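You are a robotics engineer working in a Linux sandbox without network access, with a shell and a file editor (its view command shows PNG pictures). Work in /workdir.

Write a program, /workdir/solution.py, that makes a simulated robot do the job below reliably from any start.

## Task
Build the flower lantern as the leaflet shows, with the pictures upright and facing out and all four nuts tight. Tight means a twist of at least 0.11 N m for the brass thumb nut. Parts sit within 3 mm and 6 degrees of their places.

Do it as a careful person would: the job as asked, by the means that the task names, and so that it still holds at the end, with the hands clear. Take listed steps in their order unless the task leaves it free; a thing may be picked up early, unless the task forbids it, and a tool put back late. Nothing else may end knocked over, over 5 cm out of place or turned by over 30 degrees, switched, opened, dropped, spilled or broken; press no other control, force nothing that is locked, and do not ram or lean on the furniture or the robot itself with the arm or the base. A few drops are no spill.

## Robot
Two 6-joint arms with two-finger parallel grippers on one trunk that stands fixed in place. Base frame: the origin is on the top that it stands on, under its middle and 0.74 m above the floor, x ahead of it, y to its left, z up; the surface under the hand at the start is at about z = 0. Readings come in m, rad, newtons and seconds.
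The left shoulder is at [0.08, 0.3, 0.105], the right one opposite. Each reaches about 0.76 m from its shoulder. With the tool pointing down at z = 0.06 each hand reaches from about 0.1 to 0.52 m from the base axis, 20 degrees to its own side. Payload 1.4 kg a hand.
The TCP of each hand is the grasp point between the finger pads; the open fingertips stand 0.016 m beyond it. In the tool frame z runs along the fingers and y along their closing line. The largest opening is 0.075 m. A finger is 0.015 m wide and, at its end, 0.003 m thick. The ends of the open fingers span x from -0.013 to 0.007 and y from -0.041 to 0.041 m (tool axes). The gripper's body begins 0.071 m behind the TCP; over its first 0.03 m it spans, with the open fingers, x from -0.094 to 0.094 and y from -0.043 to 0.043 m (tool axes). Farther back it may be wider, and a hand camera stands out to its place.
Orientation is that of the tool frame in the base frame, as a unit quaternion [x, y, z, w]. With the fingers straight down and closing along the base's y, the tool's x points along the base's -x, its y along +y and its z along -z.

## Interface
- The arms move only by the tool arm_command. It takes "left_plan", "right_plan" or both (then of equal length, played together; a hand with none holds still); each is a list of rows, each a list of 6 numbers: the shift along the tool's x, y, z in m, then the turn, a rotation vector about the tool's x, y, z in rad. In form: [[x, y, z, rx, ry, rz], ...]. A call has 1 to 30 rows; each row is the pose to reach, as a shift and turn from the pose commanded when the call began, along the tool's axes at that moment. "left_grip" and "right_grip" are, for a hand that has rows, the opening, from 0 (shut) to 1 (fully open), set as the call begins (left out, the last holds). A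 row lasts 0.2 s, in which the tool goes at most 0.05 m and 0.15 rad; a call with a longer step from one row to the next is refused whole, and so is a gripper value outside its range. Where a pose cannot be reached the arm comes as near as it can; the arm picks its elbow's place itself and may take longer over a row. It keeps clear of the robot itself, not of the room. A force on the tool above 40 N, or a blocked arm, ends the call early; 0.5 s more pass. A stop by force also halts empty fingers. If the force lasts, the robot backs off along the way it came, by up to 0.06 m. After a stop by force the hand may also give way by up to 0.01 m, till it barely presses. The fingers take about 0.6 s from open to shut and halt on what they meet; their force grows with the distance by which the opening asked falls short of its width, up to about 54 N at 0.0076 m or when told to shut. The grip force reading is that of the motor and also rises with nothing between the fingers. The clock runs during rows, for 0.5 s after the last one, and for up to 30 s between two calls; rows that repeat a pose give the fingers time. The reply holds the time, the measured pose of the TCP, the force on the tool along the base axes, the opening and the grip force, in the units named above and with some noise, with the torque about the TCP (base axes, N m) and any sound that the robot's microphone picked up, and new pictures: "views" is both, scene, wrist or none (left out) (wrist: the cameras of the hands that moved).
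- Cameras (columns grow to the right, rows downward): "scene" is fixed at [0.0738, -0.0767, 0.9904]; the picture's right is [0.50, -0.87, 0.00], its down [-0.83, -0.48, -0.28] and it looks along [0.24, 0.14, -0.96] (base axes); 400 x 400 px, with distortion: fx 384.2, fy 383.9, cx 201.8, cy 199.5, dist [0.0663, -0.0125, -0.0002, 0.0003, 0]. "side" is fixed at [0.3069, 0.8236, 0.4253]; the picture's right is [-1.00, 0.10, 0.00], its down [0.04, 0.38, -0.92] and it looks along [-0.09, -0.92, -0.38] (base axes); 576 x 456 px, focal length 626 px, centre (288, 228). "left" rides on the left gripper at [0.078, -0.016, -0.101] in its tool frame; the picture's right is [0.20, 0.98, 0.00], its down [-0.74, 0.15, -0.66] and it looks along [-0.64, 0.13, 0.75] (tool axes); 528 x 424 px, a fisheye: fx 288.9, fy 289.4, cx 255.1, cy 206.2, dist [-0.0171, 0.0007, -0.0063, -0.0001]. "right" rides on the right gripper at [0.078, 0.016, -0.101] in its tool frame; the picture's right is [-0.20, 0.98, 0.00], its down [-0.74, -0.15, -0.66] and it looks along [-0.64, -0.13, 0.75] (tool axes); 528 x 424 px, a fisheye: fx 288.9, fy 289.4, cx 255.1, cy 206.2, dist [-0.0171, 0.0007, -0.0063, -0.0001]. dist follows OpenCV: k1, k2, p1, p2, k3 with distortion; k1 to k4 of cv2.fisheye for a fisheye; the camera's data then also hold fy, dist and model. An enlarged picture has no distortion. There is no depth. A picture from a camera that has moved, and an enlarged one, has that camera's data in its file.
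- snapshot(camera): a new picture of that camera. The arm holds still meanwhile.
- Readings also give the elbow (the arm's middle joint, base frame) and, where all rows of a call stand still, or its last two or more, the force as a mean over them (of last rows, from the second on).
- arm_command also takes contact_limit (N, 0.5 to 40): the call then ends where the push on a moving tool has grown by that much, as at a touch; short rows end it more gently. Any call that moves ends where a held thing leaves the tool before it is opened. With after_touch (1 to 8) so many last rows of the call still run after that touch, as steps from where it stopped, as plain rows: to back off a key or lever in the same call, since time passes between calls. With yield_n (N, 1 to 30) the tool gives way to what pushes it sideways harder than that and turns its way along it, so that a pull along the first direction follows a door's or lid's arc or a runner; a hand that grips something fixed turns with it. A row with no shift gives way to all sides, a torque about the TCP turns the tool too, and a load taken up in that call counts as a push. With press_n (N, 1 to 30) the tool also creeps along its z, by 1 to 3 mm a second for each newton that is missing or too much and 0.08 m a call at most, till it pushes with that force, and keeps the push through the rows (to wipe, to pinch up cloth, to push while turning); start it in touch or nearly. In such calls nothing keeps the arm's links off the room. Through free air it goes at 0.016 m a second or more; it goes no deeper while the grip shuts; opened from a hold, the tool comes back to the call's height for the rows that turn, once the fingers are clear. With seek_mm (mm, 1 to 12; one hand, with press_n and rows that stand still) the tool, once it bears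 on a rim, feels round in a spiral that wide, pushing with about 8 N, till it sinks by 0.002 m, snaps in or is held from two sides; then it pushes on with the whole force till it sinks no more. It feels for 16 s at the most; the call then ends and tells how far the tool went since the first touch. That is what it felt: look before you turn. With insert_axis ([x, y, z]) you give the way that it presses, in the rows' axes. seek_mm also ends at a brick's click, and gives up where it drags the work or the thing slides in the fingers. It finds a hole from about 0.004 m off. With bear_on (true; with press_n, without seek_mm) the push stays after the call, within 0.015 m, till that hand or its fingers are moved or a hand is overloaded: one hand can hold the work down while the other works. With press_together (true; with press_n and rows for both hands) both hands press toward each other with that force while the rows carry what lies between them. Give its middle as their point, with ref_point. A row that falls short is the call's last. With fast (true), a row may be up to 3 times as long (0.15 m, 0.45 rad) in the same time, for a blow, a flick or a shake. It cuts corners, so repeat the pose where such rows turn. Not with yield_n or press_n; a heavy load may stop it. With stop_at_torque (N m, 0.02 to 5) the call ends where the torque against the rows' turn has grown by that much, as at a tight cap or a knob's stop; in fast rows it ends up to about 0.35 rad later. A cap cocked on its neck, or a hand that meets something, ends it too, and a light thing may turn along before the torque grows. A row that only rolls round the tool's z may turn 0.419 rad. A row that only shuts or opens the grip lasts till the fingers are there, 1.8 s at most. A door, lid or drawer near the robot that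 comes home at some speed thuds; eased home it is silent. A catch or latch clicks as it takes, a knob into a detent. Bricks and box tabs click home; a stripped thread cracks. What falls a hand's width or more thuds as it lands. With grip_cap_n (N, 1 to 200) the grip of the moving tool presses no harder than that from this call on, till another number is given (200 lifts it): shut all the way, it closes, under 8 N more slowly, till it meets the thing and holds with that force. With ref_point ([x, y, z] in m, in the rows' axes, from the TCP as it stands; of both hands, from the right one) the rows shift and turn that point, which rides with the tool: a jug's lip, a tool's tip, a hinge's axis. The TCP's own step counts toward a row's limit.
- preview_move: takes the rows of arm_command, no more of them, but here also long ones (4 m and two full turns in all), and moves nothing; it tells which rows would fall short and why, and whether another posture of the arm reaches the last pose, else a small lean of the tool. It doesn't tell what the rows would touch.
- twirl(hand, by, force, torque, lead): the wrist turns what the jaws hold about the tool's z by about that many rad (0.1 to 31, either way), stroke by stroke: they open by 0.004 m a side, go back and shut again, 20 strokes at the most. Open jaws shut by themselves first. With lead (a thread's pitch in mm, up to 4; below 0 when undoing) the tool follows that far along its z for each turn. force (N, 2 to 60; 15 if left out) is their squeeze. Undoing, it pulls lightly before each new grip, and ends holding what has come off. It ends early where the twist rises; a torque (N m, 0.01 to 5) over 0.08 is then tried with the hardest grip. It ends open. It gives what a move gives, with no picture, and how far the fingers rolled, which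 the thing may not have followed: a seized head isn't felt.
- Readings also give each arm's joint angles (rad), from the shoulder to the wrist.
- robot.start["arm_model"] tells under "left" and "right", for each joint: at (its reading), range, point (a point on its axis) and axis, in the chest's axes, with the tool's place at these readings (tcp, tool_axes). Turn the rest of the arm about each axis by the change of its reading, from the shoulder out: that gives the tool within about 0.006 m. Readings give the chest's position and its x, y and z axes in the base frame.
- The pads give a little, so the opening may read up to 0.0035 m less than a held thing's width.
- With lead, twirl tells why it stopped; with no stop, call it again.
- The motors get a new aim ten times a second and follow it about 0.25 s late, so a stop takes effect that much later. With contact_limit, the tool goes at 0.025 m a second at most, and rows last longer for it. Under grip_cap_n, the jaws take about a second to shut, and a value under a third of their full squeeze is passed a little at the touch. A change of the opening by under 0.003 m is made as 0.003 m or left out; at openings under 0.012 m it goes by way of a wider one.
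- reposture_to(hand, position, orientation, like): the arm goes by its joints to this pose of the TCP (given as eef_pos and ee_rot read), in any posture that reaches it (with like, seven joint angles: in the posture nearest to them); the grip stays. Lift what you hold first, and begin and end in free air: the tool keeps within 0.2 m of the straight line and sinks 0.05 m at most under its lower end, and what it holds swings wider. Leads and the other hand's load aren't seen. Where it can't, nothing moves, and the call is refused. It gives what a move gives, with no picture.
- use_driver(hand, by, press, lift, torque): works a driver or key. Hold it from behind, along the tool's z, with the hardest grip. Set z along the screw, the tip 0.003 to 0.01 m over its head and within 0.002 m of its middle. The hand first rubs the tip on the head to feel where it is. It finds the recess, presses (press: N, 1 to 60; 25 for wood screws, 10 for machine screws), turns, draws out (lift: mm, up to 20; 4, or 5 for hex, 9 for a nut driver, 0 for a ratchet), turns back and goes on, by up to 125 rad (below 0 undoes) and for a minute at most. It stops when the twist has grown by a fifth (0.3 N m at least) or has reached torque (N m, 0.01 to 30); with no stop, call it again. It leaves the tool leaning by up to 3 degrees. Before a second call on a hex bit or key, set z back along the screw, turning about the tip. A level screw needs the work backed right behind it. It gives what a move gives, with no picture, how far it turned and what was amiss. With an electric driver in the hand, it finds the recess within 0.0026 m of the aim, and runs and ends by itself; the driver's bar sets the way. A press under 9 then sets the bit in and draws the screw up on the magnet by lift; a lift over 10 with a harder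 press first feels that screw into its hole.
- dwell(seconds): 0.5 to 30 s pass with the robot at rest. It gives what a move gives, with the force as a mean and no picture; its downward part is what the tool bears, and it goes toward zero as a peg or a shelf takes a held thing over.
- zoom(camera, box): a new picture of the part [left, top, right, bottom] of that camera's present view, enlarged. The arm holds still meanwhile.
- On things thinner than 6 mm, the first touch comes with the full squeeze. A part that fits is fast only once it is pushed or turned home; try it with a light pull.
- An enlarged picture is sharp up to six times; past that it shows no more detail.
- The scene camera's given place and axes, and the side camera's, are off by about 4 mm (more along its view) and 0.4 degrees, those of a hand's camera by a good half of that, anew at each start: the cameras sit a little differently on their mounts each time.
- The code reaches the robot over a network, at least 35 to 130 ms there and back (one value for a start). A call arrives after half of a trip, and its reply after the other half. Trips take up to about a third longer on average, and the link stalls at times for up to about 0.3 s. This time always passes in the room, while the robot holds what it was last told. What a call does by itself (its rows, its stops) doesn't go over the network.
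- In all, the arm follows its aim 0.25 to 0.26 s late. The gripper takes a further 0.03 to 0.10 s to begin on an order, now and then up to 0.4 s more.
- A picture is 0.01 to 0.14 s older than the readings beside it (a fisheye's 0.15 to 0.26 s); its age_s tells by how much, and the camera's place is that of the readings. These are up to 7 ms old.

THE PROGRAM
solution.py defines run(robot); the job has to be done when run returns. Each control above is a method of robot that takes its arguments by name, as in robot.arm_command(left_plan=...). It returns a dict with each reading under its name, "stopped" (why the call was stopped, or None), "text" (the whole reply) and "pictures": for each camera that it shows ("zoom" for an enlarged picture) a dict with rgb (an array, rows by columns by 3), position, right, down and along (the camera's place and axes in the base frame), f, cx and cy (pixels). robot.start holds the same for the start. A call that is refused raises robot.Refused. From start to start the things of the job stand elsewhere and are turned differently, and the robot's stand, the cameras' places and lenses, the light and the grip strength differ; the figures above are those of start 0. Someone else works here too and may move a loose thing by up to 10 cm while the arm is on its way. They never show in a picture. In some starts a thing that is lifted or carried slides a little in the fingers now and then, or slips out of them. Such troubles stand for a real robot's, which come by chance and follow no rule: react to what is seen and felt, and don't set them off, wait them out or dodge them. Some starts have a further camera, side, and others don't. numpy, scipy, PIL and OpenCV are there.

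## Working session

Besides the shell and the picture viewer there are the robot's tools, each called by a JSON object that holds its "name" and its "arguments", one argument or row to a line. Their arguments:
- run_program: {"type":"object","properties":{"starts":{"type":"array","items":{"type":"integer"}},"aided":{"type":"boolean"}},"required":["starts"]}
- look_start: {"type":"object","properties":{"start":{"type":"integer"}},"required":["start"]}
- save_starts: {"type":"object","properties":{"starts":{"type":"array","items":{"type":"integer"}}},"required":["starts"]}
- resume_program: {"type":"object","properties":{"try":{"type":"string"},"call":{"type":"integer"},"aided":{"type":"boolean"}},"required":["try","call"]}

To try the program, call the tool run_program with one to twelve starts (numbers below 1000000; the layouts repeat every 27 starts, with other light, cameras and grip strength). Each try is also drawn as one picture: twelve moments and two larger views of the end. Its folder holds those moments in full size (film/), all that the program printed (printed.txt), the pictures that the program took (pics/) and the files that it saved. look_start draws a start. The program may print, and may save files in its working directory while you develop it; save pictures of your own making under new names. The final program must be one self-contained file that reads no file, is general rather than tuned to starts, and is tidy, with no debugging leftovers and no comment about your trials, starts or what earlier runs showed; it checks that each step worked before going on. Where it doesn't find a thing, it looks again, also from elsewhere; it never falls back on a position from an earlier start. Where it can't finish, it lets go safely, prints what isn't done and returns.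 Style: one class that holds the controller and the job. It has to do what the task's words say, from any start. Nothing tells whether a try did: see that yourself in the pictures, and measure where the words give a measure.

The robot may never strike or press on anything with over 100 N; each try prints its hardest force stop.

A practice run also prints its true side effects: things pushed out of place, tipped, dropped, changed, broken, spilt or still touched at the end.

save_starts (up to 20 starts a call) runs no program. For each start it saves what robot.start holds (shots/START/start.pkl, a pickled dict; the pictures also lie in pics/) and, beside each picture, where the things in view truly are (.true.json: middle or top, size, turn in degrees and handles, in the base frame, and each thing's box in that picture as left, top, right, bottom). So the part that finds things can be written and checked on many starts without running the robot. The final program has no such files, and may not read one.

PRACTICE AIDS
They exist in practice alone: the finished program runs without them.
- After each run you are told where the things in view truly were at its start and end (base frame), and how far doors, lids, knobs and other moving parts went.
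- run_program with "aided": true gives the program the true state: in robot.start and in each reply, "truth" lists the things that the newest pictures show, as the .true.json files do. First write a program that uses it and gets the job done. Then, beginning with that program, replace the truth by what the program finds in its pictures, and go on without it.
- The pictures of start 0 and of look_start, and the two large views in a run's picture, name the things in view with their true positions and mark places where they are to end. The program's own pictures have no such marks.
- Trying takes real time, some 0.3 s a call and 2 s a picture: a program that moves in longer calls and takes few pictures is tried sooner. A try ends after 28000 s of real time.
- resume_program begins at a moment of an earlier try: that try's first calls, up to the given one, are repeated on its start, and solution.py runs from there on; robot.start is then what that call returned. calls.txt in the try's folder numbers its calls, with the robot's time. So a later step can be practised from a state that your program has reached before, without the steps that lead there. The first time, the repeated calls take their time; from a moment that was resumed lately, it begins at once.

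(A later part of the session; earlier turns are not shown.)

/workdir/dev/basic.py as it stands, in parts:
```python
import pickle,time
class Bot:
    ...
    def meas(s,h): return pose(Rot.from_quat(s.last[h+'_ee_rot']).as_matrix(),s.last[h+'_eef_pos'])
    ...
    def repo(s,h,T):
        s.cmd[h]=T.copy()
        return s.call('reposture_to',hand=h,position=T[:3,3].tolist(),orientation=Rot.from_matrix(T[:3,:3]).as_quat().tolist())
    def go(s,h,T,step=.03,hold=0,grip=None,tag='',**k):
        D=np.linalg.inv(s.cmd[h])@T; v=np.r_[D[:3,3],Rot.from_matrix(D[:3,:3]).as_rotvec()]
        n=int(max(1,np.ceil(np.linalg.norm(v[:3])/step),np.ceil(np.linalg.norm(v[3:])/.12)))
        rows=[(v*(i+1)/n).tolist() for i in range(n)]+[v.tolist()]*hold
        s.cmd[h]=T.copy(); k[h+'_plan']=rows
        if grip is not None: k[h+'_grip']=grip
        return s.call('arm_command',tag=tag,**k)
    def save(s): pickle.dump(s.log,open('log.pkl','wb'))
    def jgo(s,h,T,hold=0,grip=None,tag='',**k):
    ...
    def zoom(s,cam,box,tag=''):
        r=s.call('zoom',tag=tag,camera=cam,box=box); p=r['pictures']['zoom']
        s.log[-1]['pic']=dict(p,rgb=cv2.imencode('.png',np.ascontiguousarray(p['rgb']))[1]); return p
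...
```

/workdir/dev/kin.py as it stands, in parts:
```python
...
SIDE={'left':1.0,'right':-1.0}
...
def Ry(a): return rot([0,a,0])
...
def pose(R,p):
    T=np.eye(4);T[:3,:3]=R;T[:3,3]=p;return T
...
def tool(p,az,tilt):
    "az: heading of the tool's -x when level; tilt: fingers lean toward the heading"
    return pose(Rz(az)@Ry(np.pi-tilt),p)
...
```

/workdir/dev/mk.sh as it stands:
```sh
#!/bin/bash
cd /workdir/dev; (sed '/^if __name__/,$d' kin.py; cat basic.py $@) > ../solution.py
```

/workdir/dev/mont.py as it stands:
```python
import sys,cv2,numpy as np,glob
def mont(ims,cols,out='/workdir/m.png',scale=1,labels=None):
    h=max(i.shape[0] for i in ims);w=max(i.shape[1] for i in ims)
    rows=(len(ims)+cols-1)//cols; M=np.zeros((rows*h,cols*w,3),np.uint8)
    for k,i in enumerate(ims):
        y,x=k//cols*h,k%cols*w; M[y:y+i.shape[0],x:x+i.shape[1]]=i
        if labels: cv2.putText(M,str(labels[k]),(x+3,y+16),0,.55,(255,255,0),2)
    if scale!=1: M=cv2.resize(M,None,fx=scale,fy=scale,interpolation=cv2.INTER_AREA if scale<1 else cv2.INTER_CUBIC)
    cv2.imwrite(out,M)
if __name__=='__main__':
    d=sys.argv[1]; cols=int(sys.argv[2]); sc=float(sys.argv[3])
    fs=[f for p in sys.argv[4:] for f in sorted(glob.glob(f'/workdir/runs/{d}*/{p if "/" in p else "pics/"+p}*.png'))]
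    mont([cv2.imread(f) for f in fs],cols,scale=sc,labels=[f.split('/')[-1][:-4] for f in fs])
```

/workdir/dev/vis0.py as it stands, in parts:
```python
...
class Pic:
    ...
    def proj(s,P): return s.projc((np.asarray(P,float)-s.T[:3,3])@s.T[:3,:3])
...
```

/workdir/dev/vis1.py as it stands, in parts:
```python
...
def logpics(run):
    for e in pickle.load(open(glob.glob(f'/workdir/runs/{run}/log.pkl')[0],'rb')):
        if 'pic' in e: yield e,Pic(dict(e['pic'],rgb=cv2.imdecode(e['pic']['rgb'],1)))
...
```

View /workdir/m.png

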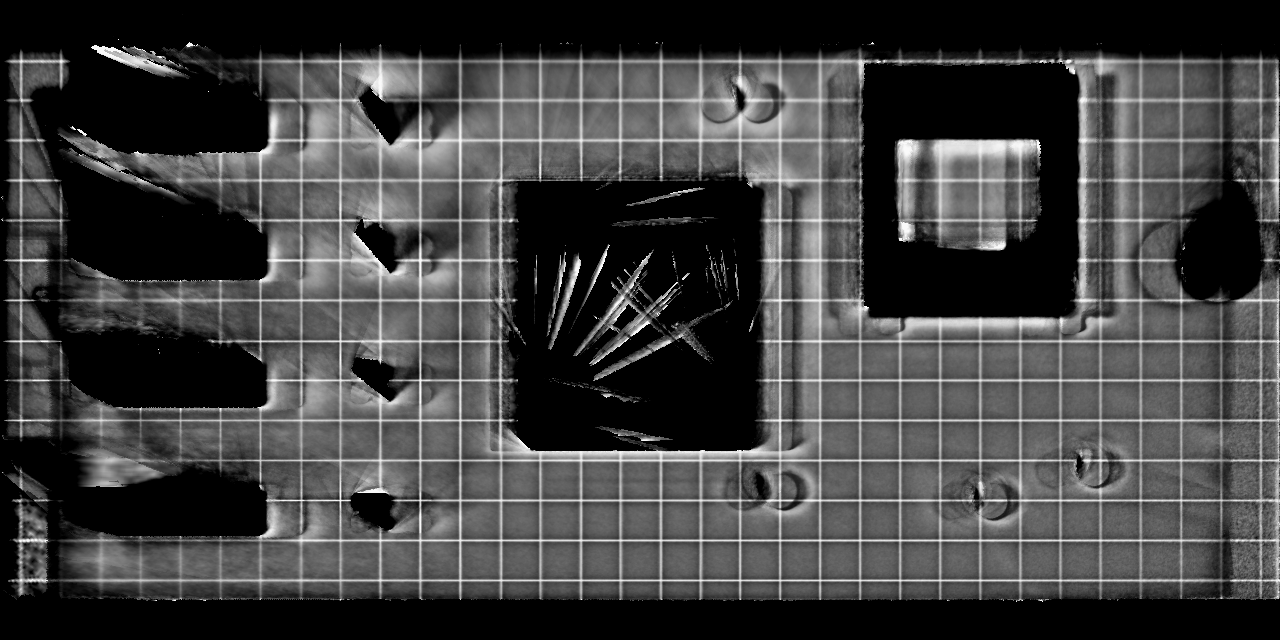

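```bash
cd /workdir/dev; sed -n '/^class Pic/,/^PIX/p' vis0.py > pic.py; cat >> basic.py <<'E'
    def zat(s,cam,P,r,tag=''):
        if cam in SIDE:
            p=Pic(s.r.start['pictures'][cam]); t=s.r.start
            T0=pose(Rot.from_quat(t[cam+'_ee_rot']).as_matrix(),t[cam+'_eef_pos']); p.T=s.meas(cam)@np.linalg.inv(T0)@p.T
            p.T=p.T@pose(np.eye(3),0); p.T[:3,:3]=Ry(-.055 if cam=='left' else -.02)@p.T[:3,:3]
        else: p=Pic(s.r.start['pictures'][cam])
        uv=p.proj(np.array(P)); h=r*p.f[0]/np.linalg.norm(p.T[:3,3]-P)
        try: return s.zoom(cam,[float(uv[0]-h),float(uv[1]-h),float(uv[0]+h),float(uv[1]+h)],tag)
        except s.r.Refused as e: print(tag,uv,h,e)
E
cat > e3.py <<'E'
def run(robot):
    b=Bot(robot); D=np.radians
    park={h:tool([.25,.42*s,.24],D(30*s),D(30)) for h,s in SIDE.items()}
    for h in SIDE:
        T=b.cmd[h].copy(); T[2,3]=.15; T[0,3]-=.02; b.go(h,T); b.repo(h,tool([.33,.3*SIDE[h],.22],0,D(25))); b.jgo(h,park[h])
    for az,g in ((0,1),(0,0),(90,0),(90,1)):
        b.jgo('left',tool([.28,.16,.2],0,D(25))); b.jgo('left',tool([.26,.15,.175],D(az),0) if az==0 else tool([.3,.2,.165],D(-90),0),hold=3,grip=g,views='wrist')
        p=b.meas('left')[:3,3]
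        b.zat('side',p+[0,0,.09],.14,f'grip{az}_{g}'); b.zat('side',p+[0,0,.02],.045,f'tip{az}_{g}'); b.zoom('left',[130,110,390,370],f'own{az}_{g}')
    b.jgo('left',tool([.28,.16,.22],0,D(25)))
    def look(h,p,az,t,*targets):
        b.jgo(h,tool(p,D(az),D(t)),hold=2)
        b.zoom(h,[110,0,410,240],h+' wide')
        for n,P,r in targets: b.zat(h,np.array(P),r,h+' '+n)
    look('left',[.24,.225,.15],0,0,('post',[.219,.225,.111],.016),('post2',[.219,.225,.06],.06),('panel',[.222,.325,.06],.07))
    look('left',[.25,.29,.15],-40,0,('post',[.219,.225,.111],.016),('post2',[.283,.225,.06],.06),('panel',[.222,.325,.06],.07))
    look('left',[.31,.13,.2],-20,12,('rod',[.27,.145,.135],.014),('pocket',[.27,.145,.03],.025),('recess',[.315,.1,.03],.035),('base',[.315,.1,.03],.09))
    b.jgo('left',park['left'])
    b.jgo('right',tool([.25,-.2,.2],D(30),D(20)))
    look('right',[.25,-.11,.06],45,5,('nut',[.24,-.116,.016],.016),('nut',[.224,-.065,.016],.016))
    look('right',[.21,-.14,.05],45,30,('nut',[.24,-.116,.016],.014))
    look('right',[.36,-.06,.1],30,0,('frame',[.375,-.06,.026],.085),('hole',[.33,-.105,.026],.02))
    look('right',[.33,-.19,.1],20,15,('candle',[.344,-.179,.04],.04),('frame',[.375,-.06,.026],.085))
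    b.jgo('right',tool([.2,-.15,.15],D(50),D(15)))
    look('right',[.12,-.1,.09],60,15,('roof',[.099,-.082,.02],.05))
    look('right',[.11,-.15,.05],75,28,('roof',[.099,-.082,.02],.05))
    b.jgo('right',tool([.2,-.15,.18],D(50),D(15)));b.jgo('right',park['right'])
    for n,P,r in (('roof',[.099,-.082,.02],.045),('candle',[.344,-.179,.04],.05),('base',[.315,.1,.07],.09),('nut',[.24,-.116,.016],.03),('stand',[.32,.325,.05],.13),('leaf',[.55,.1,.1],.25)):
        b.zat('side',np.array(P),r,'side '+n)
    for y in (-.1,.1,.3): b.zat('scene',np.array([.315,y,.01]),.17,'scene')
    b.zat('scene',np.array([.55,.1,.1]),.3,'scene leaf')
    b.save()
E
./mk.sh pic.py e3.py
```

```text
(no output)
```

{"name": "run_program", "arguments": {
  "starts": [3]
}}

```text
start 3: the program crashed; ended at 0 s after 0 calls; force stops 0; side effects: none; picture: runs/006_start3/film.png
truly, at the start (base frame, m): lantern base middle [0.315, 0.1, 0.077], turned -90.0 degrees; battery candle middle [0.344, -0.179, 0.04], turned -77.0 degrees; grooved corner post middle [0.219, 0.225, 0.06], turned -90.0 degrees; grooved corner post middle [0.283, 0.225, 0.06], turned -90.0 degrees; grooved corner post middle [0.347, 0.225, 0.06], turned -90.0 degrees; grooved corner post middle [0.411, 0.225, 0.06], turned -90.0 degrees; flower panel middle [0.222, 0.325, 0.056], turned -90.0 degrees; flower panel middle [0.286, 0.325, 0.056], turned -90.0 degrees; flower panel middle [0.35, 0.325, 0.056], turned -90.0 degrees; flower panel middle [0.414, 0.325, 0.056], turned -90.0 degrees; lantern top frame middle [0.375, -0.06, 0.022], turned -90.0 degrees; lantern roof middle [0.099, -0.082, 0.021], turned -75.0 degrees; brass thumb nut middle [0.422, 0.052, 0.016], turned -63.0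 degrees; brass thumb nut middle [0.24, -0.116, 0.016], turned 104.0 degrees; brass thumb nut middle [0.229, 0.04, 0.016], turned 89.0 degrees; brass thumb nut middle [0.224, -0.065, 0.016], turned -143.0 degrees
truly, at the end (base frame, m): lantern base middle [0.315, 0.1, 0.077], turned -90.0 degrees; battery candle middle [0.344, -0.179, 0.04], turned -77.0 degrees; grooved corner post middle [0.219, 0.225, 0.06], turned -90.0 degrees; grooved corner post middle [0.283, 0.225, 0.06], turned -90.0 degrees; grooved corner post middle [0.347, 0.225, 0.06], turned -90.0 degrees; grooved corner post middle [0.411, 0.225, 0.06], turned -90.0 degrees; flower panel middle [0.222, 0.325, 0.056], turned -90.0 degrees; flower panel middle [0.286, 0.325, 0.056], turned -90.0 degrees; flower panel middle [0.35, 0.325, 0.056], turned -90.0 degrees; flower panel middle [0.414, 0.325, 0.056], turned -90.0 degrees; lantern top frame middle [0.375, -0.06, 0.022], turned -90.0 degrees; lantern roof middle [0.099, -0.082, 0.021], turned -75.0 degrees; brass thumb nut middle [0.422, 0.052, 0.016], turned -63.0 degrees; brass thumb nut middle [0.24, -0.116, 0.016], turned 104.0 degrees; brass thumb nut middle [0.229, 0.04, 0.016], turned 89.0 degrees; brass thumb nut middle [0.224, -0.065, 0.016], turned -143.0 degrees
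Traceback (most recent call last):
  File "solution.py", line 76
    def zat(s,cam,P,r,tag=''):
IndentationError: unexpected indent
```

```bash
cd /workdir/dev; sed -i '/^import cv2$/d; s/^import pickle,time$/import pickle,time,cv2/' basic.py; echo 'python3 -m py_compile ../solution.py' >> mk.sh; ./mk.sh pic.py e3.py
```

```text
(no output)
```

{"name": "run_program", "arguments": {
  "starts": [3]
}}

```text
start 3: the program ran to its end; ended at 62 s after 79 calls; force stops 0; side effects: none; picture: runs/007_start3/film.png
truly, at the start (base frame, m): lantern base middle [0.315, 0.1, 0.077], turned -90.0 degrees; battery candle middle [0.344, -0.179, 0.04], turned -77.0 degrees; grooved corner post middle [0.219, 0.225, 0.06], turned -90.0 degrees; grooved corner post middle [0.283, 0.225, 0.06], turned -90.0 degrees; grooved corner post middle [0.347, 0.225, 0.06], turned -90.0 degrees; grooved corner post middle [0.411, 0.225, 0.06], turned -90.0 degrees; flower panel middle [0.222, 0.325, 0.056], turned -90.0 degrees; flower panel middle [0.286, 0.325, 0.056], turned -90.0 degrees; flower panel middle [0.35, 0.325, 0.056], turned -90.0 degrees; flower panel middle [0.414, 0.325, 0.056], turned -90.0 degrees; lantern top frame middle [0.375, -0.06, 0.022], turned -90.0 degrees; lantern roof middle [0.099, -0.082, 0.021], turned -75.0 degrees; brass thumb nut middle [0.422, 0.052, 0.016], turned -63.0 degrees; brass thumb nut middle [0.24, -0.116, 0.016], turned 104.0 degrees; brass thumb nut middle [0.229, 0.04, 0.016], turned 89.0 degrees; brass thumb nut middle [0.224, -0.065, 0.016], turned -143.0 degrees
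truly, at the end (base frame, m): lantern base middle [0.315, 0.1, 0.077], turned -90.0 degrees; battery candle middle [0.344, -0.179, 0.04], turned -77.0 degrees; grooved corner post middle [0.219, 0.225, 0.06], turned -90.0 degrees; grooved corner post middle [0.283, 0.225, 0.06], turned -90.0 degrees; grooved corner post middle [0.347, 0.225, 0.06], turned -90.0 degrees; grooved corner post middle [0.411, 0.225, 0.06], turned -90.0 degrees; flower panel middle [0.222, 0.325, 0.056], turned -90.0 degrees; flower panel middle [0.286, 0.325, 0.056], turned -90.0 degrees; flower panel middle [0.35, 0.325, 0.056], turned -90.0 degrees; flower panel middle [0.414, 0.325, 0.056], turned -90.0 degrees; lantern top frame middle [0.375, -0.06, 0.022], turned -90.0 degrees; lantern roof middle [0.099, -0.082, 0.021], turned -75.0 degrees; brass thumb nut middle [0.422, 0.052, 0.016], turned -63.0 degrees; brass thumb nut middle [0.24, -0.116, 0.016], turned 104.0 degrees; brass thumb nut middle [0.229, 0.04, 0.016], turned 89.0 degrees; brass thumb nut middle [0.224, -0.065, 0.016], turned -143.0 degrees
left post2 [266.58234415  64.96882928] 86.01260541470863 -21.0437761380759 is not a number from 0 to 424
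left panel [272.58107111  38.48781226] 103.71438426640057 -65.22657200970707 is not a number from 0 to 424
left pocket [271.48912567  -9.05216682] 27.943249988873568 -36.995416806289775 is not a number from 0 to 424
left base [228.64622851  42.42538489] 94.06619463757089 -51.64080974687759 is not a number from 0 to 424
side stand [204.63068673 392.97704194] 137.0324983666553 530.0095403060993 is not a number from 0 to 456
side leaf [ 52.50797221 266.82948545] 185.85054951991563 -133.3425773088027 is not a number from 0 to 576
scene leaf [206.30464912 100.46503486] 115.8138764324897 -15.348841571003987 is not a number from 0 to 400
```

```bash
cd /workdir/dev; cat > show.py <<'E'
import sys
from vis1 import *
from mont import mont
L=list(logpics(sys.argv[1])); idx=eval(sys.argv[4]) if len(sys.argv)>4 else range(len(L))
print(len(L))
mont([L[i][1].rgb[...,::-1] if L[i][0]['k']['camera'] not in SIDE else L[i][1].rgb[::-1,::-1,::-1] for i in idx],int(sys.argv[2]),scale=float(sys.argv[3]),labels=[f'{i} {L[i][0]["tag"]}' for i in idx])
E
python3 show.py 007* 3 .9 '[0,1,2,3,4,5,6,7,10]'
```

```text
43
```

View /workdir/m.png

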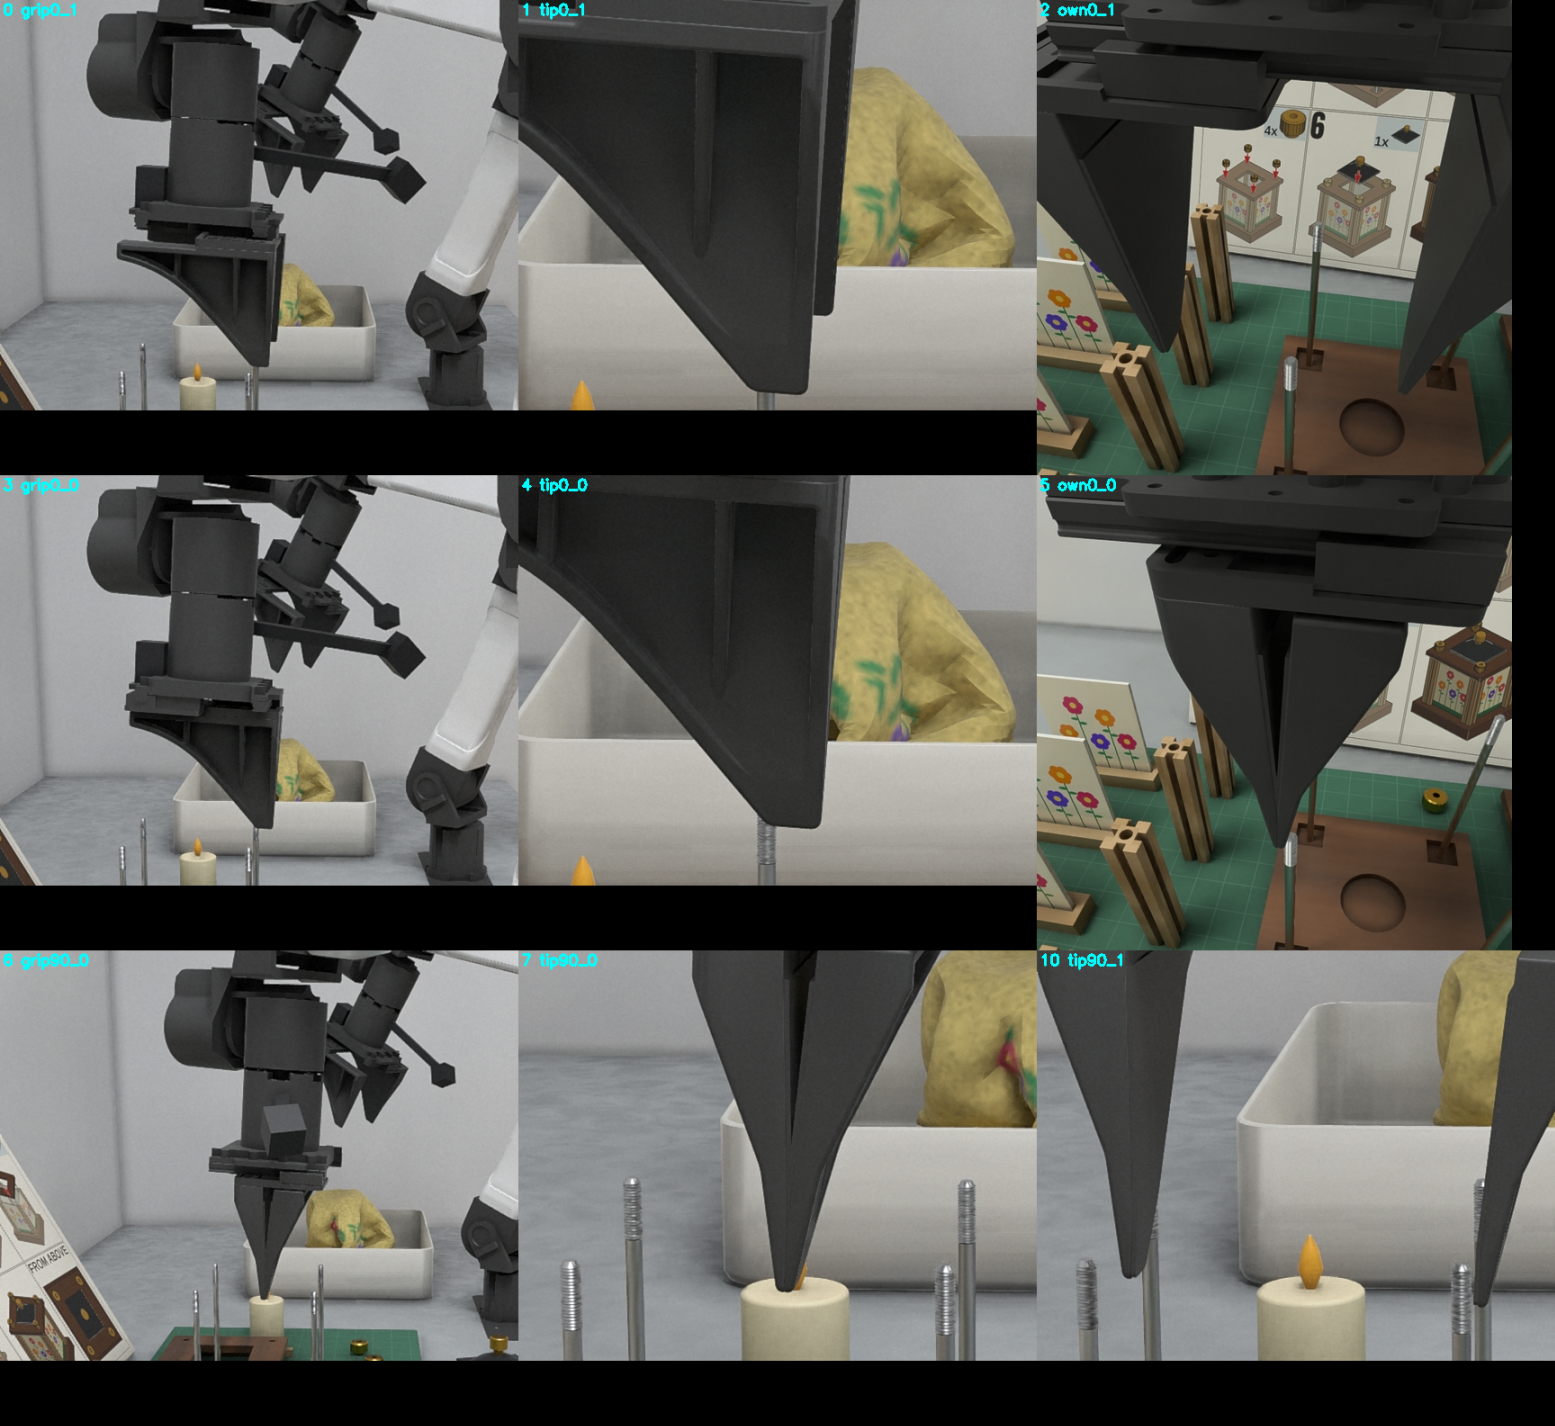

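```bash
cd /workdir/dev; python3 show.py 007* 4 .75 '[13,15,16,17,19,22,23,25,27,28,30,33,35,36,37,38]'
```

```text
43
```

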